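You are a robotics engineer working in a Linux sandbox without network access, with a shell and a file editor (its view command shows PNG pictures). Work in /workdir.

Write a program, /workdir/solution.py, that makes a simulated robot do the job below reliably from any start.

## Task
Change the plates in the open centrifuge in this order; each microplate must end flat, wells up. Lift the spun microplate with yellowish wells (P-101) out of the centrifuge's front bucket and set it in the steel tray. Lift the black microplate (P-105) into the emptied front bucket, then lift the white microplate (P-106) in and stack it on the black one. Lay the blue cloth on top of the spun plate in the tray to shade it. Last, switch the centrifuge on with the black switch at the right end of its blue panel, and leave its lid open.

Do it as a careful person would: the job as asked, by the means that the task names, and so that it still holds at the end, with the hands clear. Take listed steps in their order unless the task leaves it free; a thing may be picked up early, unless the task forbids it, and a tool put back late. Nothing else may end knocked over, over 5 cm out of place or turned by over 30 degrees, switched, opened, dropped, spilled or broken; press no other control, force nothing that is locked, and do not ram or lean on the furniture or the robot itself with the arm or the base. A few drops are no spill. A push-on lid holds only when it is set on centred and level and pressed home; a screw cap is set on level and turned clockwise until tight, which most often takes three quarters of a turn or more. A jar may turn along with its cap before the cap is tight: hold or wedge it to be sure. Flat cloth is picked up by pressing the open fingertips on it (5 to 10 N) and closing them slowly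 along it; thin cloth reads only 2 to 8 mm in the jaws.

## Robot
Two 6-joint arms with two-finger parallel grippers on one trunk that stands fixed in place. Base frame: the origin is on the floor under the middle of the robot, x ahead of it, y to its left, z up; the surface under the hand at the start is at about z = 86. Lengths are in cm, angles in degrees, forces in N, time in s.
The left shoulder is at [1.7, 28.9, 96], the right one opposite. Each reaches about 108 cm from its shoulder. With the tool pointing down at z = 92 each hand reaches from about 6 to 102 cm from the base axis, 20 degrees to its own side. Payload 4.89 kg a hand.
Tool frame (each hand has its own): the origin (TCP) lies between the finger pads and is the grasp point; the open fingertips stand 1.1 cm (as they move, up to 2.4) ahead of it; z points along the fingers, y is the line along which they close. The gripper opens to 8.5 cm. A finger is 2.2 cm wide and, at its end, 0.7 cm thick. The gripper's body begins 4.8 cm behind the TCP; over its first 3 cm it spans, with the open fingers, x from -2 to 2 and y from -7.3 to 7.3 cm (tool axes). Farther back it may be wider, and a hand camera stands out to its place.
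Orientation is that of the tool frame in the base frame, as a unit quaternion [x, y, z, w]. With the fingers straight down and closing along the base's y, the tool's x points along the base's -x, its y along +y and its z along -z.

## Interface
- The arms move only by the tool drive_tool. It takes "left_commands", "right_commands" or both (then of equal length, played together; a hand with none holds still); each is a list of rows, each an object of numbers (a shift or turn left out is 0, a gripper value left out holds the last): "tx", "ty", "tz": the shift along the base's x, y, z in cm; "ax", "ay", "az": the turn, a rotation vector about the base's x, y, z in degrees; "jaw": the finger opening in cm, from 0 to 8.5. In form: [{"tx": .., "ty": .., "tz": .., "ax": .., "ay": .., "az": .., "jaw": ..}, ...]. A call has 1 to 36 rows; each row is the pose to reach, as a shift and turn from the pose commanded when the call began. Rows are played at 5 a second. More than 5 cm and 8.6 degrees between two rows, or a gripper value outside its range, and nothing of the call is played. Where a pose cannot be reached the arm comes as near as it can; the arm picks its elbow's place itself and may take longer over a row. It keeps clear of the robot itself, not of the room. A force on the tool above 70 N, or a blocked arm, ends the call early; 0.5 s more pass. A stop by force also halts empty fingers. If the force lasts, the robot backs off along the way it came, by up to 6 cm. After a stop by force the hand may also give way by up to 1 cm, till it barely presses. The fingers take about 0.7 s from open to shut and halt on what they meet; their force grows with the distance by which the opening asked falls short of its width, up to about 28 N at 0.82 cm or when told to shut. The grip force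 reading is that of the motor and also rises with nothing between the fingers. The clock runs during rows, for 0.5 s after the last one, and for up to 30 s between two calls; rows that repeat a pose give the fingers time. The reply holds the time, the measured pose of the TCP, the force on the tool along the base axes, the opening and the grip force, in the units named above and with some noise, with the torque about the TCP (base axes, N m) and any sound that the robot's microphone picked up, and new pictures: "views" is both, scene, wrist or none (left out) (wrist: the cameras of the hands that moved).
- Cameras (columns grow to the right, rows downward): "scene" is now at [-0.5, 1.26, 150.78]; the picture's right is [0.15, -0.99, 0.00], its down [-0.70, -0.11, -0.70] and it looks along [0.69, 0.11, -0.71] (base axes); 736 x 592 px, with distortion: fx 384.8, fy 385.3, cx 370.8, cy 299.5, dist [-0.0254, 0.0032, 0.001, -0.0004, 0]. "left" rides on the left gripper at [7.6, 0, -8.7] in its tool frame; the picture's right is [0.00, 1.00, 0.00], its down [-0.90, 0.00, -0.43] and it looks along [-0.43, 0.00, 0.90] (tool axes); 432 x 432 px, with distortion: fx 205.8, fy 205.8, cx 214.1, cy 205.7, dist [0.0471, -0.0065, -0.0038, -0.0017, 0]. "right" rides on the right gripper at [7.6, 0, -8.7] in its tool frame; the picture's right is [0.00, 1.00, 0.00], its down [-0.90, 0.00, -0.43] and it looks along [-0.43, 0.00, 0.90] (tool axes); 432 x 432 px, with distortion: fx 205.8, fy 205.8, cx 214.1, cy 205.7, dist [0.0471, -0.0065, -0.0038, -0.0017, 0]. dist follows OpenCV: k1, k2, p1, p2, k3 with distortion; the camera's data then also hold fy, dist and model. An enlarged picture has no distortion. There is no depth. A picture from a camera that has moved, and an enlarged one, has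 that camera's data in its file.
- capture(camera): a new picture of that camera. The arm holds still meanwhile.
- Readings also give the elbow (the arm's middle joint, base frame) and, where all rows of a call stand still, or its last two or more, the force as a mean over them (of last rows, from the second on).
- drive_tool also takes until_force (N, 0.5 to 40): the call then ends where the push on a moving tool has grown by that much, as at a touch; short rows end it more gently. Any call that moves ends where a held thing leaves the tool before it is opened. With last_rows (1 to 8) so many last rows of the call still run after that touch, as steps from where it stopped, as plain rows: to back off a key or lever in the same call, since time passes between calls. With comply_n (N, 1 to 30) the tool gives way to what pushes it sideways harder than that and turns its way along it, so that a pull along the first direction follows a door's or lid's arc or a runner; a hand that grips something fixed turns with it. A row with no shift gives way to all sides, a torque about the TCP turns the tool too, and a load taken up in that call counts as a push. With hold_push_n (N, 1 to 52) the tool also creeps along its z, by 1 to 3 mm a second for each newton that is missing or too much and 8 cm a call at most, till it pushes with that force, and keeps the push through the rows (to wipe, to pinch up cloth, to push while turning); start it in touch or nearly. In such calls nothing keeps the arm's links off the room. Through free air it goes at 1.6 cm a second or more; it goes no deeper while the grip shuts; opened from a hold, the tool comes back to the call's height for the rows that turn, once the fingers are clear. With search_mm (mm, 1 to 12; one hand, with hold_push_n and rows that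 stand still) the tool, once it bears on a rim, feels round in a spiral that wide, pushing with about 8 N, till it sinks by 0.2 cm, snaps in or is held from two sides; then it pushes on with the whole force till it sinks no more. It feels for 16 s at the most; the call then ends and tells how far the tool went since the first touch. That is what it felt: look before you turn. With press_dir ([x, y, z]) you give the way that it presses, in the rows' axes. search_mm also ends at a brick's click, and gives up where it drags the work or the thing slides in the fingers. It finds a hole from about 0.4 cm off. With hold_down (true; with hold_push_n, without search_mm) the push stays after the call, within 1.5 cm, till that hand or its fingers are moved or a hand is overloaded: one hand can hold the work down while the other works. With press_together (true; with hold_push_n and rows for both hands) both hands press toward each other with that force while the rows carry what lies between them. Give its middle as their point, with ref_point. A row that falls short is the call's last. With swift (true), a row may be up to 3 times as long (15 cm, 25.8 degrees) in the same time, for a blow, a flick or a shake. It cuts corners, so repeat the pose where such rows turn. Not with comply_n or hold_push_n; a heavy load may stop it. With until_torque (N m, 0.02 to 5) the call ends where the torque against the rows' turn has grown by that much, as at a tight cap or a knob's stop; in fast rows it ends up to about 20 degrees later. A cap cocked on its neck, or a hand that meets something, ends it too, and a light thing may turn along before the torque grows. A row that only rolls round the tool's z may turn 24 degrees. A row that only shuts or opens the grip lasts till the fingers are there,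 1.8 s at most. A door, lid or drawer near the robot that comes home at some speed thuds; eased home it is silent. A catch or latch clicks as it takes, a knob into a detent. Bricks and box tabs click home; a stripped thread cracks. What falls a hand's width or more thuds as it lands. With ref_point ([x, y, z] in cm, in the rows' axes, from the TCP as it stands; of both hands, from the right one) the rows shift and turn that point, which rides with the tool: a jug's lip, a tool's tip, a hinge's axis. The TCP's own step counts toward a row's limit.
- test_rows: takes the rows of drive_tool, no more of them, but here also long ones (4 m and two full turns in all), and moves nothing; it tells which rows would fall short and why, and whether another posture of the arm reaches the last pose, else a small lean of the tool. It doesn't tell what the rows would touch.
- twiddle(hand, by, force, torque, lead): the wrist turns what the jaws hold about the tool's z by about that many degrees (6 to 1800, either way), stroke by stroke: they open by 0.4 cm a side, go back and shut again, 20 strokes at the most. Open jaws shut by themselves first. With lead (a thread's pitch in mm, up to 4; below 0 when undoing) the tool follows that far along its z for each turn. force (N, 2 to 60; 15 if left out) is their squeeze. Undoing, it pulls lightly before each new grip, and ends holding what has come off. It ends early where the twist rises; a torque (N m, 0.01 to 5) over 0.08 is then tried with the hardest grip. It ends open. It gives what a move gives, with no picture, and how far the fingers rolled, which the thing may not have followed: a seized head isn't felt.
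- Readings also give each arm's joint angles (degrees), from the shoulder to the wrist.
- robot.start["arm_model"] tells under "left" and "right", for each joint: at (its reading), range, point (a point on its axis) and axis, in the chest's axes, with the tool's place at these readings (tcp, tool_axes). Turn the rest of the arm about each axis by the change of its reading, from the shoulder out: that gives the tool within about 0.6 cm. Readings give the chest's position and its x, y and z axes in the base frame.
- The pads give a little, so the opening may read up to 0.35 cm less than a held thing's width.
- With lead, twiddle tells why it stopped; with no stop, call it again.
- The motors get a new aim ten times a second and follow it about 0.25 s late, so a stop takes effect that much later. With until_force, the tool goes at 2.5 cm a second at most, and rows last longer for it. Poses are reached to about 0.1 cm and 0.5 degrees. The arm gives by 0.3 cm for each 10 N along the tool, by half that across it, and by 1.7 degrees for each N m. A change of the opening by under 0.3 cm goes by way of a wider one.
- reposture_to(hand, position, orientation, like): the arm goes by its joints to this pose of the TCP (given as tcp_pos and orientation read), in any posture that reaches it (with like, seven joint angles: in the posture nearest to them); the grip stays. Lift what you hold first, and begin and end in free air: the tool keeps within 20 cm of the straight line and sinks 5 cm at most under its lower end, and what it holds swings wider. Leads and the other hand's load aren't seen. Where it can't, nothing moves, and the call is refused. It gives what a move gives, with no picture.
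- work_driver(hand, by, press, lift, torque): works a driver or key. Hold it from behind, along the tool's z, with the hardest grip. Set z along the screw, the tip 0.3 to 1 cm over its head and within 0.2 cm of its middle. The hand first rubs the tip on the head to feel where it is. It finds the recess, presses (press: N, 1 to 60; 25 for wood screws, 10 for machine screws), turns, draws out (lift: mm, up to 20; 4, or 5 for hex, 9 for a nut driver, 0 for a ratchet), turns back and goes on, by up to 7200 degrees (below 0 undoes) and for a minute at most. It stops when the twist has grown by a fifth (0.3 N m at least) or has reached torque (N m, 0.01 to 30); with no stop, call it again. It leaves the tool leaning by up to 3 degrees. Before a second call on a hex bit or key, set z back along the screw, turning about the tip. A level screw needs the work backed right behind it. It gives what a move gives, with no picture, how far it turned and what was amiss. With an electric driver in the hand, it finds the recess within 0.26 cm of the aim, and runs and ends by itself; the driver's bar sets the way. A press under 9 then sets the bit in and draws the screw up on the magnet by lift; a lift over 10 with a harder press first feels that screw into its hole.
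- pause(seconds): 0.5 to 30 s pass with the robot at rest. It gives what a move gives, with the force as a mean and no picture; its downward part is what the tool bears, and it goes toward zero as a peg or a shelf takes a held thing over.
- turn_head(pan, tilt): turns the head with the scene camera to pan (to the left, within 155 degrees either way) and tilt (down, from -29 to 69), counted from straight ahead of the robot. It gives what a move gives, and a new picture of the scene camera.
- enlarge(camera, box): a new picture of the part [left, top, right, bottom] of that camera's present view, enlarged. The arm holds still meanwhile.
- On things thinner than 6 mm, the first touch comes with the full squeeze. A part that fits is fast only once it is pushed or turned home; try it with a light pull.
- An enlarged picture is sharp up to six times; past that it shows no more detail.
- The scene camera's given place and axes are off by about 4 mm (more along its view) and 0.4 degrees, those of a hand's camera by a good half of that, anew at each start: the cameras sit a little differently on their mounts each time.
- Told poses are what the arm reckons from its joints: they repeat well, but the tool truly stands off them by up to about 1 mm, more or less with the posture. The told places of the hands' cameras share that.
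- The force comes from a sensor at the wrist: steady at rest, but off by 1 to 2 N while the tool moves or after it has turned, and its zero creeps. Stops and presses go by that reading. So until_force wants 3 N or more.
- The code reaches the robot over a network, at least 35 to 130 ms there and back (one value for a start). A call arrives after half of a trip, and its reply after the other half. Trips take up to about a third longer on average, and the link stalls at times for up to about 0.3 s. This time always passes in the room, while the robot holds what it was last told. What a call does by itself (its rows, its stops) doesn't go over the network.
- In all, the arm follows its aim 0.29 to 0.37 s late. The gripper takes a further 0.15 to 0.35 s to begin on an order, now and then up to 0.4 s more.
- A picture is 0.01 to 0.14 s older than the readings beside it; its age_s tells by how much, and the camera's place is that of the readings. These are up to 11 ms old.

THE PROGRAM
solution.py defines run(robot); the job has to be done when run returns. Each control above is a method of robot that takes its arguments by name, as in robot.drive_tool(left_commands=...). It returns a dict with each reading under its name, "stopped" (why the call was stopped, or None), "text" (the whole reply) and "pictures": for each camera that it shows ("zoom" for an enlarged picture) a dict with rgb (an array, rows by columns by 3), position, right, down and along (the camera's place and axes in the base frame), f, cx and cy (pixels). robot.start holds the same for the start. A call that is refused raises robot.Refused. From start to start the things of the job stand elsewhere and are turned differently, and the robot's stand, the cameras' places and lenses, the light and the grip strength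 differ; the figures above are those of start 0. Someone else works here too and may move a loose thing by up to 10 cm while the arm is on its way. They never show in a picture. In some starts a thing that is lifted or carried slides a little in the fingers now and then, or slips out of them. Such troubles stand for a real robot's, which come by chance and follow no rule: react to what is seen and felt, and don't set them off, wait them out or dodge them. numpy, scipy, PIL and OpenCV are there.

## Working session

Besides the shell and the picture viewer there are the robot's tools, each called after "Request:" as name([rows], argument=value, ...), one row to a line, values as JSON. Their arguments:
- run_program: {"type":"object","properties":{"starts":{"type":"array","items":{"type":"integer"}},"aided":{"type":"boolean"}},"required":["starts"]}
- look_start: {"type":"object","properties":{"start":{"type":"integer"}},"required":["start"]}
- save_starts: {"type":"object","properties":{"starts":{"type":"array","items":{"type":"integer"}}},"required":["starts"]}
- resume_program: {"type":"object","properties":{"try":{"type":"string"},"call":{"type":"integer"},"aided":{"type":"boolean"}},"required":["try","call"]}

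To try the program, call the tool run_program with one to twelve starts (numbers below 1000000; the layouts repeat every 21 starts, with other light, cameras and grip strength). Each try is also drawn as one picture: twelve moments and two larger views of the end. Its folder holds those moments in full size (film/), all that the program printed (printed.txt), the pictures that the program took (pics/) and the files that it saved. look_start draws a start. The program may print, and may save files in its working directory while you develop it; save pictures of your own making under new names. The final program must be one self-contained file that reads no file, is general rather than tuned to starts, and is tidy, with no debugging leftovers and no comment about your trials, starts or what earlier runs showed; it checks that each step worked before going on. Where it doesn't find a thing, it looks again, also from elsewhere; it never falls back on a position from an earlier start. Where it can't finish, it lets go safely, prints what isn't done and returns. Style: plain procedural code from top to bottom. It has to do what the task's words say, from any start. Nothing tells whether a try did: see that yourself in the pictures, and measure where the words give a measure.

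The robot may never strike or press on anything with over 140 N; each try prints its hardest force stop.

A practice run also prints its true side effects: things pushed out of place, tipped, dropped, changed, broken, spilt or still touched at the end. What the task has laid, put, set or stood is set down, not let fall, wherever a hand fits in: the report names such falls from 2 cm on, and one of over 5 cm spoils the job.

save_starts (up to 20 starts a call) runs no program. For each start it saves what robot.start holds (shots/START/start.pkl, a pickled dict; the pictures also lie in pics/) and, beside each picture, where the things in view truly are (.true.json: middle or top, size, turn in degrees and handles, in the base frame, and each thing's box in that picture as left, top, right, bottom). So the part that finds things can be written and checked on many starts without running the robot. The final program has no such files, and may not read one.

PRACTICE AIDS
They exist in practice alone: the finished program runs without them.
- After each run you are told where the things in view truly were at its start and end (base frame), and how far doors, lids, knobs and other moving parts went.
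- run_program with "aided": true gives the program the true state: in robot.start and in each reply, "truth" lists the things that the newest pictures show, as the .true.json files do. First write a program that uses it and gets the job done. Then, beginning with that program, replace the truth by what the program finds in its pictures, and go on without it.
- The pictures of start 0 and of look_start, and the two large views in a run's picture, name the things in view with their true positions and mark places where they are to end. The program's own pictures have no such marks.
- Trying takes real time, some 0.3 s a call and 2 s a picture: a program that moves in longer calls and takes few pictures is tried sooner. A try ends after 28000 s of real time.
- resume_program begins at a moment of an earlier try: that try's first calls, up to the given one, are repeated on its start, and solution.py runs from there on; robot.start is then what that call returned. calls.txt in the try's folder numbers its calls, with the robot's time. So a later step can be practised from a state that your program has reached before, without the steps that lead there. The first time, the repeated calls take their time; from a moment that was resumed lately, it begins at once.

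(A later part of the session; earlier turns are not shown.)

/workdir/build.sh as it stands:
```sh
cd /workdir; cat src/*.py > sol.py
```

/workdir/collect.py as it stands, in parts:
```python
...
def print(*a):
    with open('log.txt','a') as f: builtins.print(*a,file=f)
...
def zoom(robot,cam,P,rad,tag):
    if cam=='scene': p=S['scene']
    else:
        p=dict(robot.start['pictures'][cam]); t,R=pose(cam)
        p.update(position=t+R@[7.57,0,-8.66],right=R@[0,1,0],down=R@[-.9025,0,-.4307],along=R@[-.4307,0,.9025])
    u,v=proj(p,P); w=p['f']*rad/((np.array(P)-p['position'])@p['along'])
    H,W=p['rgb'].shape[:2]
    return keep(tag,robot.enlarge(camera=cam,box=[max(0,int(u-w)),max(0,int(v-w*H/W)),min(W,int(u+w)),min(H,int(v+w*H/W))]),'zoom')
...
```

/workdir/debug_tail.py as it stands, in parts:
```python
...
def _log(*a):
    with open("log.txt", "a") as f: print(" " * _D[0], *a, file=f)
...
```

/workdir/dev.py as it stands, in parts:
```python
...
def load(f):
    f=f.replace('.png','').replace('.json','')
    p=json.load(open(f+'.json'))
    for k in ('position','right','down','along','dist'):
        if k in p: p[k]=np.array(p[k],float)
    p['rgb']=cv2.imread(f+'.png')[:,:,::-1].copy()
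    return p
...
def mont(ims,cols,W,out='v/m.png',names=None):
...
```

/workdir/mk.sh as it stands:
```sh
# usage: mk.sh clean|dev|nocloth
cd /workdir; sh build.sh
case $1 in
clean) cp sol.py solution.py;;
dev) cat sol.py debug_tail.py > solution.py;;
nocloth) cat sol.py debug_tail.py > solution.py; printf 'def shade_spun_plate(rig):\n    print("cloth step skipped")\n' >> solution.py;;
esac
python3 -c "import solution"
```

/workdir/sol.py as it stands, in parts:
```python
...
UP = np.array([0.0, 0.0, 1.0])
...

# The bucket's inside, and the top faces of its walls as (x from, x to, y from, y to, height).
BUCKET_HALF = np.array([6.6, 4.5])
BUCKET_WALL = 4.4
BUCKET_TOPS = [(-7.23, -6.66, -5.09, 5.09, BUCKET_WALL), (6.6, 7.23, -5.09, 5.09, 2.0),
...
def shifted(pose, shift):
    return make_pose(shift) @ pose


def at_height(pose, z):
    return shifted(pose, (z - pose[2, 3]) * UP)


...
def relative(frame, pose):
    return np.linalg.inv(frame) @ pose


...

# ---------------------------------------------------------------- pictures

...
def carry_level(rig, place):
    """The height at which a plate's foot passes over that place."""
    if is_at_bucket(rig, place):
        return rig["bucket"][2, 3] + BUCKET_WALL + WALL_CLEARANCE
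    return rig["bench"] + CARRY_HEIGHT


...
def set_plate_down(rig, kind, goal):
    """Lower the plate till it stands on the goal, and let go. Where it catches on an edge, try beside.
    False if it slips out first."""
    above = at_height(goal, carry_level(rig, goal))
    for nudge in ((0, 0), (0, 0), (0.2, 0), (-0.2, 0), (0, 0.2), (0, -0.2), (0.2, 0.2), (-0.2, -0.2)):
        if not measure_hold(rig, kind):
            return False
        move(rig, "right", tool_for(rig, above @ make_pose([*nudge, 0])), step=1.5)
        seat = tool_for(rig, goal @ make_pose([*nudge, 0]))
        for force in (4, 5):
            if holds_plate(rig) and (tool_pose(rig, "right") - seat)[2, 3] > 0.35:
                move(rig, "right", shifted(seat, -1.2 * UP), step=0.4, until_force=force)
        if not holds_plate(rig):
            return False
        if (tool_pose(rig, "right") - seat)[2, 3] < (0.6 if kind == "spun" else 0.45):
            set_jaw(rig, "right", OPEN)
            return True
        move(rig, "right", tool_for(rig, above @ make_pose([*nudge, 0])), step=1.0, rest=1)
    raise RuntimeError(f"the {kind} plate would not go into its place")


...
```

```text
truly, at the end (base frame, cm): clear microplate middle [44.8, 2.6, 87.1], turned 7.0 degrees; small steel tray middle [44.7, 2.5, 86.7], turned 97.0 degrees; black microplate middle [107.7, -14.9, 81.9], turned 0.0 degrees; centrifuge bucket B top [107.7, -15.0, 81.2], turned -90.0 degrees; white microplate middle [107.6, -14.9, 83.4], turned -180.0 degrees; blue cleaning cloth middle [44.6, 2.8, 88.3], its own corners [[38.6, 7.5, 88.0], [38.4, 6.7, 88.2], [38.6, 6.5, 88.3], [38.9, 7.0, 88.5]], 27% lying open; centrifuge power switch middle [77.1, -37.5, 86.6], turned to 18.0 degrees (shut -18.0, open 18.0);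 sample tube middle [45.0, 51.0, 91.7], turned -90.0 degrees; clear plate lid middle [60.5, -59.0, 86.5], turned -87.0 degrees; white reagent trough middle [42.0, -83.0, 88.0], turned -86.0 degrees; shaker speed dial middle [64.6, -84.6, 92.5], turned to -0.0 degrees (shut -60.0, open 60.0)
truly, parts that move: centrifuge power switch turns from -18 (shut) to 18 (open) degrees: -18 at the start, -18 to 18 on the way, 18 at the end; centrifuge start key slides from 0 (shut) to 3 (open) mm: -0 at the start, -0 to -0 on the way, -0 at the end; centrifuge stop key slides from 0 (shut) to 3 (open) mm: -0 at the start, -0 to -0 on the way, -0 at the end; rotor turn key slides from 0 (shut) to 3 (open) mm: -0 at the start, -0 to -0 on the way, -0 at the end; hatch key slides from 0 (shut) to 3 (open) mm: -0 at the start, -0 to -0 on the way, -0 at the end; centrifuge speed dial turns from -60 (shut) to 60 (open) degrees: 0 at the start, 0 to 0 on the way, 0 at the end; shaker speed dial turns from -60 (shut) to 60 (open) degrees: -0 at the start, -0 to -0 on the way, -0 at the end; lid lock bolt slides from 0 (shut) to 24 (open) mm: -0 at the start, -0 to -0 on the way, -0 at the end
The plates are changed, the spun one is shaded and the centrifuge is on.

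start 65: the program ran to its end; ended at 197 s after 119 calls; force stops 0; side effects: none; picture: runs/012_start65/film.png
truly, at the start (base frame, cm): clear microplate middle [102.5, -25.0, 81.9], turned 0.0 degrees; small steel tray middle [39.9, -7.0, 86.7], turned -90.0 degrees; black microplate middle [46.8, -25.2, 86.7], turned -115.0 degrees; centrifuge bucket B top [102.7, -25.0, 81.2], turned -90.0 degrees; white microplate middle [55.5, -40.6, 86.7], turned -90.0 degrees; blue cleaning cloth middle [37.9, 11.1, 86.3], its own corners [[32.6, 16.6, 86.1], [32.4, 16.1, 86.3], [32.6, 16.0, 86.5], [33.0, 16.5, 86.6]], 28% lying open; centrifuge power switch middle [71.5, -47.5, 86.6], turned to -18.0 degrees (shut -18.0, open 18.0); centrifuge stop key middle [72.4, -42.8, 85.8], slid to -0.0 (shut 0.0, open 0.3); centrifuge start key middle [72.4, -38.5, 85.8], slid to -0.0 (shut 0.0, open 0.3); rotor turn key middle [72.4, -34.0, 85.8], slid to -0.0 (shut 0.0, open 0.3); hatch key middle [72.4, -30.0, 85.8], slid to -0.0 (shut 0.0, open 0.3); clear plate lid middle [55.5, -69.0, 86.5], turned -87.0 degrees; centrifuge speed dial middle [71.4, -24.2, 86.9], turned to 0.0 degrees (shut -60.0, open 60.0); clear microplate middle [58.4, -1.0, 86.7], turned -88.0 degrees
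truly, at the end (base frame, cm): clear microplate middle [40.0, -7.0, 87.1], turned 0.0 degrees; small steel tray middle [39.9, -7.0, 86.7], turned -90.0 degrees; black microplate middle [102.6, -25.0, 81.9], turned 180.0 degrees; centrifuge bucket B top [102.7, -25.0, 81.2], turned -90.0 degrees; white microplate middle [102.6, -25.0, 83.4], turned 0.0 degrees; blue cleaning cloth middle [39.9, -6.7, 88.2], its own corners [[34.9, -1.1, 87.9], [34.6, -1.6, 88.2], [35.0, -1.6, 88.3], [35.4, -1.0, 88.5]], 26% lying open; centrifuge power switch middle [72.1, -47.5, 86.6], turned to 18.0 degrees (shut -18.0, open 18.0); blue tube cap middle [40.0, 41.0, 97.1], turned -90.0 degrees; sample tube middle [40.0, 41.0, 91.7], turned -90.0 degrees; clear plate lid middle [55.5, -69.0, 86.5], turned -87.0 degrees; centrifuge stop key middle [72.4, -42.8, 85.8], slid to -0.0 (shut 0.0, open 0.3); centrifuge start key middle [72.4, -38.5, 85.8], slid to -0.0 (shut 0.0, open 0.3)
truly, parts that move: centrifuge power switch turns from -18 (shut) to 18 (open) degrees: -18 at the start, -18 to 18 on the way, 18 at the end; centrifuge stop key slides from 0 (shut) to 3 (open) mm: -0 at the start, -0 to -0 on the way, -0 at the end; centrifuge start key slides from 0 (shut) to 3 (open) mm: -0 at the start, -0 to -0 on the way, -0 at the end; rotor turn key slides from 0 (shut) to 3 (open) mm: -0 at the start, -0 to -0 on the way, -0 at the end; hatch key slides from 0 (shut) to 3 (open) mm: -0 at the start, -0 to -0 on the way, -0 at the end; centrifuge speed dial turns from -60 (shut) to 60 (open) degrees: 0 at the start, 0 to 0 on the way, 0 at the end; lid lock bolt slides from 0 (shut) to 24 (open) mm: -0 at the start, -0 to -0 on the way, -0 at the end; lid release lever turns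 from -18 (shut) to 18 (open) degrees: 18 at the start, 18 to 18 on the way, 18 at the end
The plates are changed, the spun one is shaded and the centrifuge is on.
```

```bash
cd /workdir; python3 summ.py 012 | sed 's/ True//g; s/touch/T/g; s/None:spun//'; cat > lastleft.py <<'E'
import sys,glob
from dev import *
ims=[];names=[]
for d in sorted(glob.glob(f'runs/{sys.argv[1]}_start*')):
    fs=sorted(glob.glob(d+'/pics/*zoom.png')); ims.append(load(fs[-3])['rgb'][40:340,66:366]); names.append(d[-7:])
mont(ims,6,280,names=names)
E
python3 lastleft.py 012
```

```text
runs/012_start53 e0.43 cal0.41 e0.80 
   spun e0.59 hold(-0.20,-1.23,t11.6) e0.99 hold(-0.21,-1.25,t11.7) e0.99 
   black None:black PICKFAIL 
   black T1.14 e0.82 
   white T1.24 
   cloth T1.6 e0.97 T0.97  s0.96 s0.00 T-0.05 s0.36
runs/012_start54 e0.24 cal1.10 e0.69 
   spun e0.40 e0.99 T1.1 e0.89 
   black SLIP@<58.34 -15.10 91.31 err=[-0.05  0.04 -0.04] 
   black SLIP@<80.33 -15.30 91.31 err=[ 0.01  0.03 -0.07] 
   black T1.23 e0.71 
   white T1.26 
   cloth T1.47 e0.95 T0.76  s1.00 s0.00 T-0.09 s0.31
runs/012_start55 e0.50 cal0.40 e0.60 
   spun e0.61 e0.97 T1.14 e0.93 
   black hold(-0.04,-0.35,t3.5) T0.93 e0.67 
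   white SLIP@<58.13 -10.23 91.29 err=[-1.72 -7.97  0.12] None:white 
   white T1.13 
   cloth T1.53 e0.98 T1.42  s1.00 s0.00 T-0.05 s0.31
runs/012_start56 e0.28 cal0.52 e0.62 
   spun e0.53 e0.99 T1.16 e0.88 
   black T1.1 e0.64 
   white T1.23 
   cloth T1.62 e0.99 T1.13  s1.00 s0.00 T0.01 s0.35
runs/012_start57 e0.15 cal0.52 e0.77 
   spun e0.38 e0.99 T1.18 e0.91 
   black T1.18 e0.77 
   white T1.22 
   cloth T1.44 e0.99 T0.7  s0.98 s0.00 T0.02 s0.34
runs/012_start58 e-0.20 cal0.37 e0.64 
   spun e0.37 e0.98 T1.14 e0.86 
   black T1.09 e0.68 
   white hold(-0.02,-0.39,t3.2) hold(-0.01,-0.47,t3.3) T0.97 
   cloth T1.56 e0.94 T0.86  s0.99 s0.00 T0.05 s0.31
runs/012_start59 e0.47 cal0.61 e0.77 
   spun e0.63 hold(-0.18,-0.23,t2.8) e0.98 hold(-0.29,-0.21,t3.2) T1.11 e0.96 
   black hold(-0.03,-0.51,t4.5) hold(-0.01,-0.50,t4.5) T0.67 e0.78 
   white T1.19 
   cloth T1.54 e0.98 T0.87  s0.98 s0.00 T-0.01 s0.36
runs/012_start60 e0.36 cal0.75 e0.69 
   spun e0.51 e1.00 T1.09 e0.89 
   black T1.23 e0.72 
   white T1.16 
   cloth T1.52 e0.97 T0.79  s0.97 s0.00 T0.07 s0.35
runs/012_start61 e-0.02 cal1.05 e0.75 
   spun e-0.18 hold(0.03,-0.79,t8.0) e1.00 hold(-0.03,-0.77,t8.1) e0.87 
   black T1.13 e0.77 
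   white T1.14 
   cloth T1.55 e0.98 T0.82  s0.99 s0.00 T-0.01 s0.31
runs/012_start62 e0.19 cal0.51 e0.71 
   spun e0.42 e0.99 T1.17 e0.95 
   black T1.21 e0.74 
   white T1.27 
   cloth T1.53 e0.97 T0.81  s1.00 s0.00 T0. s0.33
runs/012_start63 e0.49 cal0.53 e0.76 
   spun e0.54 e0.99 T1.46 e1.00 
   black T1.05 e0.88 
   white T1.17 
   cloth T1.58 e0.96 T1.08  s1.00 s0.00 T0.01 s0.33
runs/012_start65 e0.33 cal0.47 e0.54 
   spun e0.56 e0.95 T1.12 e0.80 
   black T1.06 e0.64 
   white hold(-0.06,-0.47,t3.1) T0.98 
   cloth T1.52 e0.96 T0.81  s1.00 s0.00 T0. s0.32
```

View /workdir/v/m.png

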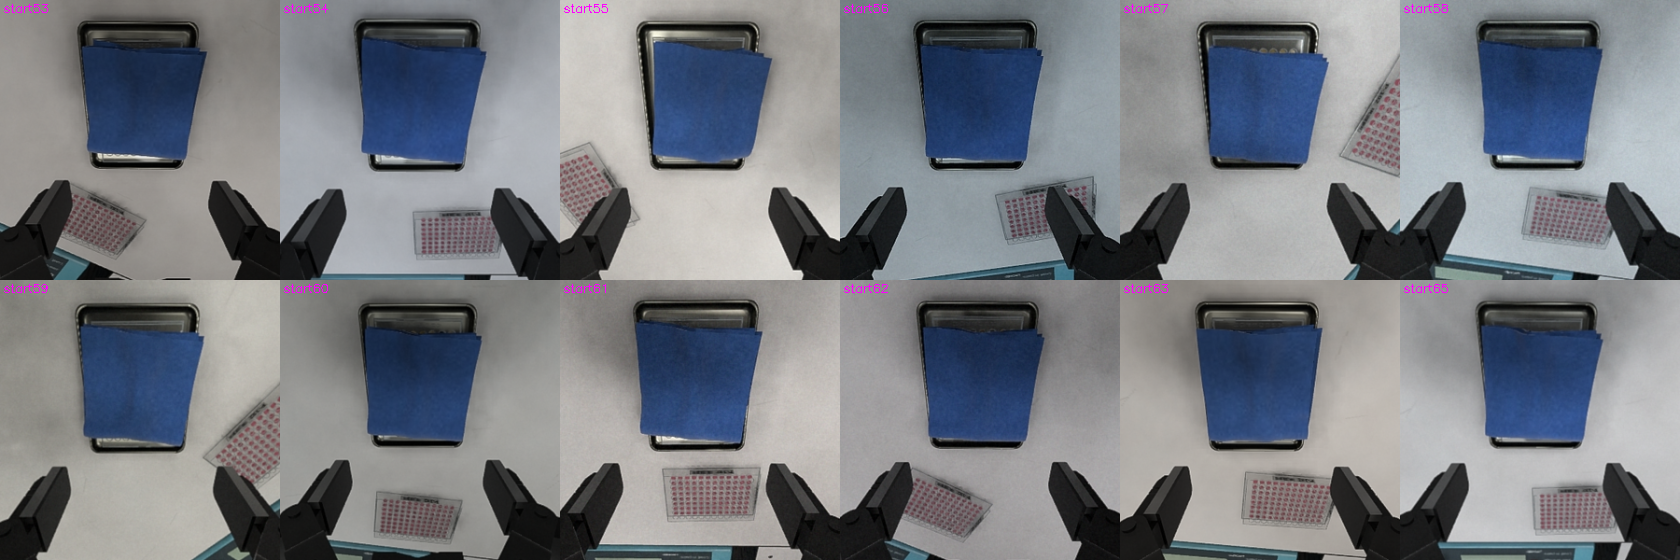

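```bash
cd /workdir && python3 - <<'E'
def sub(f,a,b):
    s=open(f).read(); assert s.count(a)==1,(f,a,s.count(a)); open(f,'w').write(s.replace(a,b))
sub('src/a_head.py','''# The bucket's inside, and the top faces of its walls as (x from, x to, y from, y to, height).
BUCKET_HALF = np.array([6.6, 4.5])
''','''# The bucket's front wall, and the top faces of all its walls as (x from, x to, y from, y to, height).
''')
g='src/g_job.py'
sub(g,'''    above = at_height(goal, carry_level(rig, goal))
''','''    above = at_height(goal, carry_level(rig, goal))
    deepest = (goal @ rig["grip"])[2, 3] - 1.2
''')
sub(g,'''shifted(seat, -1.2 * UP)''','''at_height(seat, deepest)''')
import pickle
keys={n:round(pickle.load(open(f'shots/{n}/start.pkl','rb'))['pictures']['scene']['f'],1) for n in range(22,30)}
print(keys)
open('fault_tail.py','w').write('KEYS=%r\n'%keys+'''
_F={"n":None,"done":set()}
_run0=run
def run(robot):
    _F["n"]=min(KEYS,key=lambda n:abs(KEYS[n]-robot.start["pictures"]["scene"]["f"])); print("fault set",_F["n"]); _run0(robot)
# (kind, panel x of the stop after which the plate is let go)
DROPS={22:[("spun",9),("spun",-13)],23:[],24:[("spun",14)],25:[("white",30),("black",30)],26:[("black",14)],27:[("spun",-99)],28:[("spun",30)],29:[("white",14)]}
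_tp=transfer_plate
def transfer_plate(rig,kind,*a): _F["kind"]=kind; return _tp(rig,kind,*a)
_mv=move
def move(rig,hand,goal,*a,**k):
    r=_mv(rig,hand,goal,*a,**k)
    if hand=="right" and rig["loaded"]=="right":
        x=relative(rig["panel"],rig["aim"]["right"]@rig["held"])[0,3]
        for d in DROPS[_F["n"]]:
            if d not in _F["done"] and d[0]==_F["kind"] and (abs(x-d[1])<1 or d[1]==-99 and x<-20):
                _F["done"].add(d); _log("INJECTED DROP",d)
                _mv(rig,hand,rig["aim"][hand],jaw=8.5,rest=3); _mv(rig,hand,rig["aim"][hand],jaw=0,rest=3); return False
    if hand=="left" and rig["loaded"]=="left" and "cloth" not in _F["done"]:
        near=np.linalg.norm((rig["aim"]["left"]-rig["tray"])[:2,3])<4
        if (_F["n"]==22 and near) or (_F["n"]==27 and not near):
            _F["done"].add("cloth"); _log("INJECTED CLOTH DROP")
            _mv(rig,hand,rig["aim"][hand],jaw=3,rest=3); _mv(rig,hand,rig["aim"][hand],jaw=0,rest=3); return False
    return r
_sv=survey
def survey(rig,name,finder):
    r=_sv(rig,name,finder)
    if _F["n"]==23 and name not in _F["done"] and (name=="cloth" or name=="tray" and rig["loaded"]):
        _F["done"].add(name); _log("INJECTED OFFSET",name)
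        if name=="cloth": rig["tray"]=shifted(rig["tray"],[-3,-5,0])
        return shifted(r,[5,4,0])
    return r
_sh=shade_spun_plate
def shade_spun_plate(rig):
    if _F["n"] in (22,23,27): _sh(rig)
''')
E
sed -i 's|^esac|fault) cat sol.py debug_tail.py fault_tail.py > solution.py;;\nesac|' mk.sh; sh mk.sh fault
```

```text
{22: 366.4, 23: 380.4, 24: 381.1, 25: 324.2, 26: 386.0, 27: 386.6, 28: 300.3, 29: 394.4}
```

Request:
run_program(starts=[22,23,24,25,26,27,28])

```text
start 22: the program ran to its end; ended at 250 s after 158 calls; force stops 0; side effects: none; picture: runs/013_start22/film.png
truly, at the start (base frame, cm): clear microplate middle [102.5, -20.0, 81.9], turned 0.0 degrees; small steel tray middle [39.3, -2.5, 86.7], turned -65.0 degrees; black microplate middle [45.7, -22.1, 86.7], turned 179.0 degrees; centrifuge bucket B top [102.7, -20.0, 81.2], turned -90.0 degrees; white microplate middle [52.4, -37.0, 86.7], turned 172.0 degrees; blue cleaning cloth middle [37.9, 16.1, 86.3], its own corners [[32.6, 21.6, 86.1], [32.4, 21.1, 86.3], [32.6, 21.0, 86.5], [33.0, 21.5, 86.6]], 28% lying open; centrifuge power switch middle [71.5, -42.5, 86.6], turned to -18.0 degrees (shut -18.0, open 18.0); clear plate lid middle [55.5, -64.0, 86.5], turned -87.0 degrees; centrifuge stop key middle [72.4, -37.8, 85.8], slid to -0.0 (shut 0.0, open 0.3); clear microplate middle [56.5, 2.4, 86.7], turned -88.0 degrees; centrifuge start key middle [72.4, -33.5, 85.8], slid to -0.0 (shut 0.0, open 0.3); rotor turn key middle [72.4, -29.0, 85.8], slid to -0.0 (shut 0.0, open 0.3); hatch key middle [72.4, -25.0, 85.8], slid to -0.0 (shut 0.0, open 0.3)
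truly, at the end (base frame, cm): clear microplate middle [39.4, -2.4, 87.1], turned 25.0 degrees; small steel tray middle [39.3, -2.5, 86.7], turned -65.0 degrees; black microplate middle [102.6, -20.0, 81.9], turned -180.0 degrees; centrifuge bucket B top [102.7, -20.0, 81.2], turned -90.0 degrees; white microplate middle [102.6, -19.9, 83.4], turned -180.0 degrees; blue cleaning cloth middle [38.7, -2.5, 88.3], its own corners [[32.1, -1.1, 87.9], [31.7, -0.6, 88.0], [31.9, -0.4, 88.2], [32.2, 0.2, 88.3]], 25% lying open; centrifuge power switch middle [72.1, -42.5, 86.6], turned to 18.0 degrees (shut -18.0, open 18.0); sample tube middle [40.0, 46.0, 91.7], turned -90.0 degrees; clear plate lid middle [55.5, -64.0, 86.5], turned -87.0 degrees; white reagent trough middle [37.0, -88.0, 88.0], turned -86.0 degrees; shaker speed dial middle [59.6, -89.6, 92.5], turned to -0.0 degrees (shut -60.0, open 60.0)
truly, parts that move: centrifuge power switch turns from -18 (shut) to 18 (open) degrees: -18 at the start, -18 to 18 on the way, 18 at the end; centrifuge stop key slides from 0 (shut) to 3 (open) mm: -0 at the start, -0 to -0 on the way, -0 at the end; centrifuge start key slides from 0 (shut) to 3 (open) mm: -0 at the start, -0 to -0 on the way, -0 at the end; rotor turn key slides from 0 (shut) to 3 (open) mm: -0 at the start, -0 to -0 on the way, -0 at the end; hatch key slides from 0 (shut) to 3 (open) mm: -0 at the start, -0 to -0 on the way, -0 at the end; centrifuge speed dial turns from -60 (shut) to 60 (open) degrees: 0 at the start, 0 to 0 on the way, 0 at the end; lid lock bolt slides from 0 (shut) to 24 (open) mm: -0 at the start, -0 to -0 on the way, -0 at the end; lid release lever turns from -18 (shut) to 18 (open) degrees: 18 at the start, 18 to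 18 on the way, 18 at the end
fault set 22
The plates are changed, the spun one is shaded and the centrifuge is on.

start 23: the program ran to its end; ended at 221 s after 130 calls; force stops 0; side effects: none; picture: runs/013_start23/film.png
truly, at the start (base frame, cm): clear microplate middle [102.5, -25.0, 81.9], turned 0.0 degrees; small steel tray middle [39.9, -7.0, 86.7], turned -90.0 degrees; black microplate middle [46.8, -25.2, 86.7], turned -115.0 degrees; centrifuge bucket B top [102.7, -25.0, 81.2], turned -90.0 degrees; white microplate middle [55.5, -40.6, 86.7], turned -89.0 degrees; blue cleaning cloth middle [37.9, 11.1, 86.3], its own corners [[32.6, 16.6, 86.1], [32.4, 16.1, 86.3], [32.6, 16.0, 86.5], [33.0, 16.5, 86.6]], 28% lying open; centrifuge power switch middle [71.5, -47.5, 86.6], turned to -18.0 degrees (shut -18.0, open 18.0); clear microplate middle [58.4, -1.0, 86.7], turned -88.0 degrees; lid release lever middle [72.1, -7.2, 86.6], turned to 18.0 degrees (shut -18.0, open 18.0); reader power switch middle [82.0, 31.4, 111.3], turned to 18.0 degrees (shut -18.0, open 18.0); blue tube cap middle [40.0, 41.0, 97.1], turned -90.0 degrees; reader filter dial middle [81.6, 39.5, 110.8], turned to 0.0 degrees (shut -60.0, open 60.0); sample tube middle [40.0, 41.0, 91.7], turned -90.0 degrees; centrifuge speed dial middle [71.4, -24.2, 86.9], turned to 0.0 degrees (shut -60.0, open 60.0); rotor turn key middle [72.4, -34.0, 85.8], slid to -0.0 (shut 0.0, open 0.3); hatch key middle [72.4, -30.0, 85.8], slid to -0.0 (shut 0.0, open 0.3)
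truly, at the end (base frame, cm): clear microplate middle [40.1, -6.9, 87.1], turned 0.0 degrees; small steel tray middle [39.9, -7.0, 86.7], turned -90.0 degrees; black microplate middle [102.6, -25.0, 81.9], turned -180.0 degrees; centrifuge bucket B top [102.7, -25.0, 81.2], turned -90.0 degrees; white microplate middle [102.7, -24.9, 83.4], turned 0.0 degrees; blue cleaning cloth middle [39.9, -6.8, 88.2], its own corners [[35.0, -1.0, 87.7], [34.8, -1.6, 88.2], [35.1, -1.7, 88.3], [35.5, -1.1, 88.5]], 26% lying open; centrifuge power switch middle [72.1, -47.5, 86.6], turned to 18.0 degrees (shut -18.0, open 18.0); blue tube cap middle [40.0, 41.0, 97.1], turned -90.0 degrees; sample tube middle [40.0, 41.0, 91.7], turned -90.0 degrees; clear plate lid middle [55.5, -69.0, 86.5], turned -87.0 degrees; centrifuge stop key middle [72.4, -42.8, 85.8], slid to -0.0 (shut 0.0, open 0.3); centrifuge start key middle [72.4, -38.5, 85.8], slid to -0.0 (shut 0.0, open 0.3)
truly, parts that move: centrifuge power switch turns from -18 (shut) to 18 (open) degrees: -18 at the start, -18 to 18 on the way, 18 at the end; lid release lever turns from -18 (shut) to 18 (open) degrees: 18 at the start, 18 to 18 on the way, 18 at the end; reader power switch turns from -18 (shut) to 18 (open) degrees: 18 at the start, 18 to 18 on the way, 18 at the end; reader filter dial turns from -60 (shut) to 60 (open) degrees: 0 at the start, 0 to 0 on the way, 0 at the end; centrifuge speed dial turns from -60 (shut) to 60 (open) degrees: 0 at the start, 0 to 0 on the way, 0 at the end; rotor turn key slides from 0 (shut) to 3 (open) mm: -0 at the start, -0 to -0 on the way, -0 at the end; hatch key slides from 0 (shut) to 3 (open) mm: -0 at the start, -0 to -0 on the way, -0 at the end; centrifuge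 start key slides from 0 (shut) to 3 (open) mm: -0 at the start, -0 to -0 on the way, -0 at the end
fault set 23
The plates are changed, the spun one is shaded and the centrifuge is on.

start 24: the program ran to its end; ended at 169 s after 113 calls; force stops 0; side effects: none; picture: runs/013_start24/film.png
truly, at the start (base frame, cm): clear microplate middle [102.5, -20.0, 81.9], turned 0.0 degrees; small steel tray middle [40.5, -1.9, 86.7], turned 162.0 degrees; black microplate middle [46.5, -17.5, 86.7], turned 0.0 degrees; centrifuge bucket B top [102.7, -20.0, 81.2], turned -90.0 degrees; white microplate middle [54.4, -43.5, 86.7], turned -14.0 degrees; blue cleaning cloth middle [37.9, 16.1, 86.3], its own corners [[32.6, 21.6, 86.1], [32.4, 21.1, 86.3], [32.6, 21.0, 86.5], [33.0, 21.5, 86.6]], 28% lying open; centrifuge power switch middle [71.5, -42.5, 86.6], turned to -18.0 degrees (shut -18.0, open 18.0); centrifuge stop key middle [72.4, -37.8, 85.8], slid to -0.0 (shut 0.0, open 0.3); clear microplate middle [57.8, 4.0, 86.7], turned -88.0 degrees; centrifuge start key middle [72.4, -33.5, 85.8], slid to -0.0 (shut 0.0, open 0.3); clear plate lid middle [55.5, -64.0, 86.5], turned -87.0 degrees; rotor turn key middle [72.4, -29.0, 85.8], slid to -0.0 (shut 0.0, open 0.3); hatch key middle [72.4, -25.0, 85.8], slid to -0.0 (shut 0.0, open 0.3); centrifuge speed dial middle [71.4, -19.2, 86.9], turned to 0.0 degrees (shut -60.0, open 60.0); blue tube cap middle [40.0, 46.0, 97.1], turned -90.0 degrees; lid release lever middle [72.1, -2.2, 86.6], turned to 18.0 degrees (shut -18.0, open 18.0)
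truly, at the end (base frame, cm): clear microplate middle [40.6, -1.9, 87.1], turned 72.0 degrees; small steel tray middle [40.5, -1.9, 86.7], turned 162.0 degrees; black microplate middle [102.7, -20.0, 81.9], turned 0.0 degrees; centrifuge bucket B top [102.7, -20.0, 81.2], turned -90.0 degrees; white microplate middle [102.7, -20.0, 83.4], turned 0.0 degrees; blue cleaning cloth middle [37.9, 16.1, 86.3], its own corners [[32.6, 21.6, 86.1], [32.4, 21.1, 86.3], [32.6, 21.0, 86.5], [33.0, 21.5, 86.6]], 28% lying open; centrifuge power switch middle [72.1, -42.5, 86.6], turned to 18.0 degrees (shut -18.0, open 18.0); sample tube middle [40.0, 46.0, 91.7], turned -90.0 degrees; clear plate lid middle [55.5, -64.0, 86.5], turned -87.0 degrees; white reagent trough middle [37.0, -88.0, 88.0], turned -86.0 degrees; shaker speed dial middle [59.6, -89.6, 92.5], turned to -0.0 degrees (shut -60.0, open 60.0)
truly, parts that move: centrifuge power switch turns from -18 (shut) to 18 (open) degrees: -18 at the start, -18 to 18 on the way, 18 at the end; centrifuge stop key slides from 0 (shut) to 3 (open) mm: -0 at the start, -0 to -0 on the way, -0 at the end; centrifuge start key slides from 0 (shut) to 3 (open) mm: -0 at the start, -0 to -0 on the way, -0 at the end; rotor turn key slides from 0 (shut) to 3 (open) mm: -0 at the start, -0 to -0 on the way, -0 at the end; hatch key slides from 0 (shut) to 3 (open) mm: -0 at the start, -0 to -0 on the way, -0 at the end; centrifuge speed dial turns from -60 (shut) to 60 (open) degrees: 0 at the start, 0 to 0 on the way, 0 at the end; lid release lever turns from -18 (shut) to 18 (open) degrees: 18 at the start, 18 to 18 on the way, 18 at the end; lid lock bolt slides from 0 (shut) to 24 (open) mm: -0 at the start, -0 to -0 on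 the way, -0 at the end
fault set 24
The plates are changed, the spun one is shaded and the centrifuge is on.

start 25: the program ran to its end; ended at 198 s after 142 calls; force stops 0; side effects: plate was dropped, not set down; black microplate was let fall 5 cm into its place; picture: runs/013_start25/film.png
truly, at the start (base frame, cm): clear microplate middle [102.5, -25.0, 81.9], turned 0.0 degrees; small steel tray middle [37.8, -4.4, 86.7], turned 78.0 degrees; black microplate middle [43.4, -22.5, 86.7], turned 0.0 degrees; white microplate middle [51.5, -39.6, 86.7], turned -73.0 degrees; blue cleaning cloth middle [37.9, 11.1, 86.3], its own corners [[32.6, 16.6, 86.1], [32.4, 16.1, 86.3], [32.6, 16.0, 86.5], [33.0, 16.5, 86.6]], 28% lying open; centrifuge power switch middle [71.5, -47.5, 86.6], turned to -18.0 degrees (shut -18.0, open 18.0); clear microplate middle [54.7, -1.0, 86.7], turned -88.0 degrees; clear plate lid middle [55.5, -69.0, 86.5], turned -87.0 degrees; centrifuge stop key middle [72.4, -42.8, 85.8], slid to -0.0 (shut 0.0, open 0.3); centrifuge start key middle [72.4, -38.5, 85.8], slid to -0.0 (shut 0.0, open 0.3); lid release lever middle [72.1, -7.2, 86.6], turned to 18.0 degrees (shut -18.0, open 18.0); blue tube cap middle [40.0, 41.0, 97.1], turned -90.0 degrees; rotor turn key middle [72.4, -34.0, 85.8], slid to -0.0 (shut 0.0, open 0.3); sample tube middle [40.0, 41.0, 91.7], turned -90.0 degrees; hatch key middle [72.4, -30.0, 85.8], slid to -0.0 (shut 0.0, open 0.3); reader power switch middle [82.0, 31.4, 111.3], turned to 18.0 degrees (shut -18.0, open 18.0)
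truly, at the end (base frame, cm): clear microplate middle [37.8, -4.4, 87.1], turned -12.0 degrees; small steel tray middle [37.8, -4.4, 86.7], turned 78.0 degrees; black microplate middle [102.6, -25.0, 81.9], turned 0.0 degrees; centrifuge bucket B top [102.7, -25.0, 81.2], turned -90.0 degrees; white microplate middle [102.6, -25.0, 83.4], turned 0.0 degrees; blue cleaning cloth middle [37.9, 11.1, 86.3], its own corners [[32.6, 16.6, 86.1], [32.4, 16.1, 86.3], [32.6, 16.0, 86.5], [33.0, 16.5, 86.6]], 28% lying open; centrifuge power switch middle [72.1, -47.5, 86.6], turned to 18.0 degrees (shut -18.0, open 18.0); blue tube cap middle [40.0, 41.0, 97.1], turned -90.0 degrees; sample tube middle [40.0, 41.0, 91.7], turned -90.0 degrees; clear plate lid middle [55.5, -69.0, 86.5], turned -87.0 degrees; orange tube rack middle [40.0, 68.0, 88.7], turned -90.0 degrees; centrifuge stop key middle [72.4, -42.8, 85.8], slid to -0.0 (shut 0.0, open 0.3); centrifuge start key middle [72.4, -38.5, 85.8], slid to -0.0 (shut 0.0, open 0.3)
truly, parts that move: centrifuge power switch turns from -18 (shut) to 18 (open) degrees: -18 at the start, -18 to 18 on the way, 18 at the end; centrifuge stop key slides from 0 (shut) to 3 (open) mm: -0 at the start, -0 to -0 on the way, -0 at the end; centrifuge start key slides from 0 (shut) to 3 (open) mm: -0 at the start, -0 to -0 on the way, -0 at the end; lid release lever turns from -18 (shut) to 18 (open) degrees: 18 at the start, 18 to 18 on the way, 18 at the end; rotor turn key slides from 0 (shut) to 3 (open) mm: -0 at the start, -0 to -0 on the way, -0 at the end; hatch key slides from 0 (shut) to 3 (open) mm: -0 at the start, -0 to -0 on the way, -0 at the end; reader power switch turns from -18 (shut) to 18 (open) degrees: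 18 at the start, 18 to 18 on the way, 18 at the end; centrifuge speed dial turns from -60 (shut) to 60 (open) degrees: 0 at the start, 0 to 0 on the way, 0 at the end
fault set 25
The plates are changed, the spun one is shaded and the centrifuge is on.

start 26: the program ran to its end; ended at 171 s after 114 calls; force stops 0; side effects: none; picture: runs/013_start26/film.png
truly, at the start (base frame, cm): clear microplate middle [102.5, -20.0, 81.9], turned 0.0 degrees; small steel tray middle [39.7, -2.0, 86.7], turned -90.0 degrees; black microplate middle [45.8, -18.4, 86.7], turned -58.0 degrees; centrifuge bucket B top [102.7, -20.0, 81.2], turned -90.0 degrees; white microplate middle [54.7, -42.0, 86.7], turned 0.0 degrees; blue cleaning cloth middle [37.9, 16.1, 86.3], its own corners [[32.6, 21.6, 86.1], [32.4, 21.1, 86.3], [32.6, 21.0, 86.5], [33.0, 21.5, 86.6]], 28% lying open; centrifuge power switch middle [71.5, -42.5, 86.6], turned to -18.0 degrees (shut -18.0, open 18.0); clear microplate middle [58.2, 4.0, 86.7], turned -88.0 degrees; clear plate lid middle [55.5, -64.0, 86.5], turned -87.0 degrees; lid release lever middle [72.1, -2.2, 86.6], turned to 18.0 degrees (shut -18.0, open 18.0); centrifuge stop key middle [72.4, -37.8, 85.8], slid to -0.0 (shut 0.0, open 0.3); centrifuge start key middle [72.4, -33.5, 85.8], slid to -0.0 (shut 0.0, open 0.3); centrifuge speed dial middle [71.4, -19.2, 86.9], turned to 0.0 degrees (shut -60.0, open 60.0); rotor turn key middle [72.4, -29.0, 85.8], slid to -0.0 (shut 0.0, open 0.3); blue tube cap middle [40.0, 46.0, 97.1], turned -90.0 degrees
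truly, at the end (base frame, cm): clear microplate middle [39.8, -2.0, 87.1], turned 0.0 degrees; small steel tray middle [39.7, -2.0, 86.7], turned -90.0 degrees; black microplate middle [102.6, -20.0, 81.9], turned 0.0 degrees; centrifuge bucket B top [102.7, -20.0, 81.2], turned -90.0 degrees; white microplate middle [102.7, -20.1, 83.4], turned 0.0 degrees; blue cleaning cloth middle [37.9, 16.1, 86.3], its own corners [[32.6, 21.6, 86.1], [32.4, 21.1, 86.3], [32.6, 21.0, 86.5], [33.0, 21.5, 86.6]], 28% lying open; centrifuge power switch middle [72.1, -42.5, 86.6], turned to 18.0 degrees (shut -18.0, open 18.0); sample tube middle [40.0, 46.0, 91.7], turned -90.0 degrees; clear plate lid middle [55.5, -64.0, 86.5], turned -87.0 degrees; white reagent trough middle [37.0, -88.0, 88.0], turned -86.0 degrees; shaker speed dial middle [59.6, -89.6, 92.5], turned to -0.0 degrees (shut -60.0, open 60.0)
truly, parts that move: centrifuge power switch turns from -18 (shut) to 18 (open) degrees: -18 at the start, -18 to 18 on the way, 18 at the end; lid release lever turns from -18 (shut) to 18 (open) degrees: 18 at the start, 18 to 18 on the way, 18 at the end; centrifuge stop key slides from 0 (shut) to 3 (open) mm: -0 at the start, -0 to -0 on the way, -0 at the end; centrifuge start key slides from 0 (shut) to 3 (open) mm: -0 at the start, -0 to -0 on the way, -0 at the end; centrifuge speed dial turns from -60 (shut) to 60 (open) degrees: 0 at the start, 0 to 0 on the way, 0 at the end; rotor turn key slides from 0 (shut) to 3 (open) mm: -0 at the start, -0 to -0 on the way, -0 at the end; shaker speed dial turns from -60 (shut) to 60 (open) degrees: -0 at the start, -0 to -0 on the way, -0 at the end; hatch key slides from 0 (shut) to 3 (open) mm: -0 at the start, -0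 to -0 on the way, -0 at the end
fault set 26
The plates are changed, the spun one is shaded and the centrifuge is on.

start 27: the program ran to its end; ended at 259 s after 166 calls; force stops 0; side effects: none; picture: runs/013_start27/film.png
truly, at the start (base frame, cm): clear microplate middle [102.5, -20.0, 81.9], turned 0.0 degrees; small steel tray middle [39.8, -2.0, 86.7], turned -90.0 degrees; black microplate middle [45.6, -17.9, 86.7], turned 94.0 degrees; centrifuge bucket B top [102.7, -20.0, 81.2], turned -90.0 degrees; white microplate middle [54.8, -42.0, 86.7], turned 0.0 degrees; blue cleaning cloth middle [37.9, 16.1, 86.3], its own corners [[32.6, 21.6, 86.1], [32.4, 21.1, 86.3], [32.6, 21.0, 86.5], [33.0, 21.5, 86.6]], 28% lying open; centrifuge power switch middle [71.5, -42.5, 86.6], turned to -18.0 degrees (shut -18.0, open 18.0); clear microplate middle [58.3, 4.0, 86.7], turned -88.0 degrees; lid release lever middle [72.1, -2.2, 86.6], turned to 18.0 degrees (shut -18.0, open 18.0); blue tube cap middle [40.0, 46.0, 97.1], turned -90.0 degrees
truly, at the end (base frame, cm): clear microplate middle [39.8, -2.0, 87.1], turned 0.0 degrees; small steel tray middle [39.8, -2.0, 86.7], turned -90.0 degrees; black microplate middle [102.5, -20.0, 81.9], turned 0.0 degrees; centrifuge bucket B top [102.7, -20.0, 81.2], turned -90.0 degrees; white microplate middle [102.6, -19.9, 83.4], turned 0.0 degrees; blue cleaning cloth middle [39.2, -1.5, 89.0], its own corners [[34.0, -1.7, 87.9], [34.1, 0.1, 87.9], [34.0, 2.1, 88.5], [34.2, 2.6, 88.4]], 20% lying open; centrifuge power switch middle [72.1, -42.5, 86.6], turned to 18.0 degrees (shut -18.0, open 18.0); sample tube middle [40.0, 46.0, 91.7], turned -90.0 degrees; clear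 plate lid middle [55.5, -64.0, 86.5], turned -87.0 degrees; white reagent trough middle [37.0, -88.0, 88.0], turned -86.0 degrees; shaker speed dial middle [59.6, -89.6, 92.5], turned to -0.0 degrees (shut -60.0, open 60.0)
truly, parts that move: centrifuge power switch turns from -18 (shut) to 18 (open) degrees: -18 at the start, -18 to 18 on the way, 18 at the end; lid release lever turns from -18 (shut) to 18 (open) degrees: 18 at the start, 18 to 18 on the way, 18 at the end; centrifuge stop key slides from 0 (shut) to 3 (open) mm: -0 at the start, -0 to -0 on the way, -0 at the end; centrifuge start key slides from 0 (shut) to 3 (open) mm: -0 at the start, -0 to -0 on the way, -0 at the end; rotor turn key slides from 0 (shut) to 3 (open) mm: -0 at the start, -0 to -0 on the way, -0 at the end; hatch key slides from 0 (shut) to 3 (open) mm: -0 at the start, -0 to -0 on the way, -0 at the end; centrifuge speed dial turns from -60 (shut) to 60 (open) degrees: 0 at the start, 0 to 0 on the way, 0 at the end; lid lock bolt slides from 0 (shut) to 24 (open) mm: -0 at the start, -0 to -0 on the way, -0 at the end
fault set 27
The plates are changed, the spun one is shaded and the centrifuge is on.

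start 28: the program ran to its end; ended at 192 s after 125 calls; force stops 0; side effects: none; picture: runs/013_start28/film.png
truly, at the start (base frame, cm): clear microplate middle [102.5, -20.0, 81.9], turned 0.0 degrees; small steel tray middle [38.2, 0.2, 86.7], turned 88.0 degrees; black microplate middle [45.7, -21.4, 86.7], turned -93.0 degrees; centrifuge bucket B top [102.7, -20.0, 81.2], turned -90.0 degrees; white microplate middle [54.2, -36.6, 86.7], turned 31.0 degrees; blue cleaning cloth middle [37.9, 16.1, 86.3], its own corners [[32.6, 21.6, 86.1], [32.4, 21.1, 86.3], [32.6, 21.0, 86.5], [33.0, 21.5, 86.6]], 28% lying open; centrifuge power switch middle [71.5, -42.5, 86.6], turned to -18.0 degrees (shut -18.0, open 18.0); clear microplate middle [58.4, 4.0, 86.7], turned -88.0 degrees; lid release lever middle [72.1, -2.2, 86.6], turned to 18.0 degrees (shut -18.0, open 18.0); centrifuge start key middle [72.4, -33.5, 85.8], slid to -0.0 (shut 0.0, open 0.3); centrifuge stop key middle [72.4, -37.8, 85.8], slid to -0.0 (shut 0.0, open 0.3); rotor turn key middle [72.4, -29.0, 85.8], slid to -0.0 (shut 0.0, open 0.3); hatch key middle [72.4, -25.0, 85.8], slid to -0.0 (shut 0.0, open 0.3); centrifuge speed dial middle [71.4, -19.2, 86.9], turned to 0.0 degrees (shut -60.0, open 60.0)
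truly, at the end (base frame, cm): clear microplate middle [38.2, 0.2, 87.1], turned -2.0 degrees; small steel tray middle [38.2, 0.2, 86.7], turned 88.0 degrees; black microplate middle [102.6, -19.9, 81.9], turned 180.0 degrees; centrifuge bucket B top [102.7, -20.0, 81.2], turned -90.0 degrees; white microplate middle [102.5, -19.9, 83.4], turned 0.0 degrees; blue cleaning cloth middle [37.9, 16.1, 86.3], its own corners [[32.6, 21.6, 86.1], [32.4, 21.1, 86.3], [32.6, 21.0, 86.5], [33.0, 21.5, 86.6]], 28% lying open; centrifuge power switch middle [72.1, -42.5, 86.6], turned to 18.0 degrees (shut -18.0, open 18.0); blue tube cap middle [40.0, 46.0, 97.1], turned -90.0 degrees; sample tube middle [40.0, 46.0, 91.7], turned -90.0 degrees; clear plate lid middle [55.5, -64.0, 86.5], turned -87.0 degrees; white reagent trough middle [37.0, -88.0, 88.0], turned -86.0 degrees; shaker speed dial middle [59.6, -89.6, 92.5], turned to -0.0 degrees (shut -60.0, open 60.0)
truly, parts that move: centrifuge power switch turns from -18 (shut) to 18 (open) degrees: -18 at the start, -18 to 18 on the way, 18 at the end; lid release lever turns from -18 (shut) to 18 (open) degrees: 18 at the start, 18 to 18 on the way, 18 at the end; centrifuge start key slides from 0 (shut) to 3 (open) mm: -0 at the start, -0 to -0 on the way, -0 at the end; centrifuge stop key slides from 0 (shut) to 3 (open) mm: -0 at the start, -0 to -0 on the way, -0 at the end; rotor turn key slides from 0 (shut) to 3 (open) mm: -0 at the start, -0 to -0 on the way, -0 at the end; hatch key slides from 0 (shut) to 3 (open) mm: -0 at the start, -0 to -0 on the way, -0 at the end; centrifuge speed dial turns from -60 (shut) to 60 (open) degrees: 0 at the start, 0 to 0 on the way, 0 at the end; shaker speed dial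 turns from -60 (shut) to 60 (open) degrees: -0 at the start, -0 to -0 on the way, -0 at the end
fault set 28
The plates are changed, the spun one is shaded and the centrifuge is on.
```

```bash
cd /workdir && sh mk.sh clean; python3 summ.py 013 | sed 's/ True//g; s/touch/T/g'; for s in 22 24 25 26 27 28; do echo == $s; grep -E -A14 "INJECTED DROP" runs/013_start$s/log.txt | grep -E "INJ|< locate_plate"; done; python3 - <<'E'
from dev import *
ims=[];names=[]
for d in ('runs/013_start22','runs/013_start27'):
    fs=[f for f in sorted(glob.glob(d+'/pics/*zoom.png'))[:-2] if load(f)['position'][2]<140][-6:]
    for f in fs: ims.append(load(f)['rgb'][40:340,66:366]); names.append(f[9:-9])
mont(ims,6,280,names=names)
E
```

```text
runs/013_start22 e-0.19 cal0.40 e0.85 
   spun 
   spun 
   spun e0.22 e1.00 T1.22 e0.95 
   black T1.26 e0.85 
   white T1.25 
   cloth T1.69 None:spun s0.77 
   cloth T3.55 e0.90 T0.97 None:spun s0.94 s0.00 T0.04 s0.33
runs/013_start23 e-0.16 cal0.27 e0.67 
   spun e0.41 hold(-0.09,-0.50,t4.7) e-0.02 e0.36 hold(-0.13,-0.53,t4.7) e1.00 hold(-0.10,-0.49,t4.8) T1.81 e0.89 
   black hold(-0.07,-0.45,t3.6) hold(-0.04,-0.44,t3.5) T1.9 e0.72 
   white T1.35 
   cloth T1.53 e0.09 e-0.01 e0.96 T0.82 None:spun s1.00 s0.00 T0.06 s0.32
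runs/013_start24 e0.53 cal1.02 e0.77 
   spun 
   spun e0.60 e1.00 T1.13 e0.98 
   black T1.28 e0.77 
   white T1.26 s0.00 T-0.01 s0.34
runs/013_start25 e0.20 cal0.92 e0.82 
   spun e0.27 e0.98 T1.28 e0.97 
   black 
   black T1.23 e0.86 
   white None:white PICKFAIL None:white 
   white 
   white T1.23 s0.00 T0.04 s0.35
runs/013_start26 e-0.26 cal1.46 e0.76 
   spun e0.42 e0.99 T1.19 e0.90 
   black 
   black T1.21 e0.77 
   white T1.37 s0.00 T0.01 s0.32
runs/013_start27 e-0.21 cal0.52 e0.74 
   spun e0.35 
   spun PICKFAIL 
   spun SLIP@<58.14 -10.22 91.36 err=[-0.17  0.13 -0.1 ] 
   spun e0.42 e0.95 T1.12 e0.88 
   black T1.25 e0.77 
   white hold(-0.02,-0.39,t3.6) hold(-0.03,-0.34,t3.6) T1.89 
   cloth T1.45 PINCHFAIL 
   cloth T1.53 e0.97 T0.95 None:spun s0.97 s0.00 T0.09 s0.29
runs/013_start28 e0.07 cal0.51 e0.62 
   spun PICKFAIL 
   spun e0.32 e0.99 T1.22 e0.81 
   black SLIP@<85.03 -20.07 91.24 err=[-3.68  7.12  0.08] 
   black T1.46 e0.66 
   white T1.31 s0.00 T0.01 s0.29
== 22
  INJECTED DROP ('spun', 9)
 < locate_plate -> <81.42 -10.16 85.90 y-0.5 t0.0> 
  INJECTED DROP ('spun', -13)
 < locate_plate -> <59.00 -10.23 85.90 y0.3 t0.0> 
== 24
  INJECTED DROP ('spun', 14)
 < locate_plate -> <86.31 -19.85 85.97 y0.6 t0.0> 
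== 25
  INJECTED DROP ('black', 30)
 < locate_plate -> <102.60 -24.98 81.13 y-0.3 t0.0> 
  INJECTED DROP ('white', 30)
 < locate_plate -> <102.70 -25.01 82.58 y-1.1 t0.0> 
== 26
  INJECTED DROP ('black', 14)
 < locate_plate -> <86.59 -20.06 86.20 y0.7 t0.0> 
== 27
  INJECTED DROP ('spun', -99)
 < locate_plate -> <41.89 -2.16 87.26 y-0.2 t0.0> 
== 28
  INJECTED DROP ('spun', 30)
 < locate_plate -> <102.52 -20.02 81.08 y0.8 t0.0> 
```

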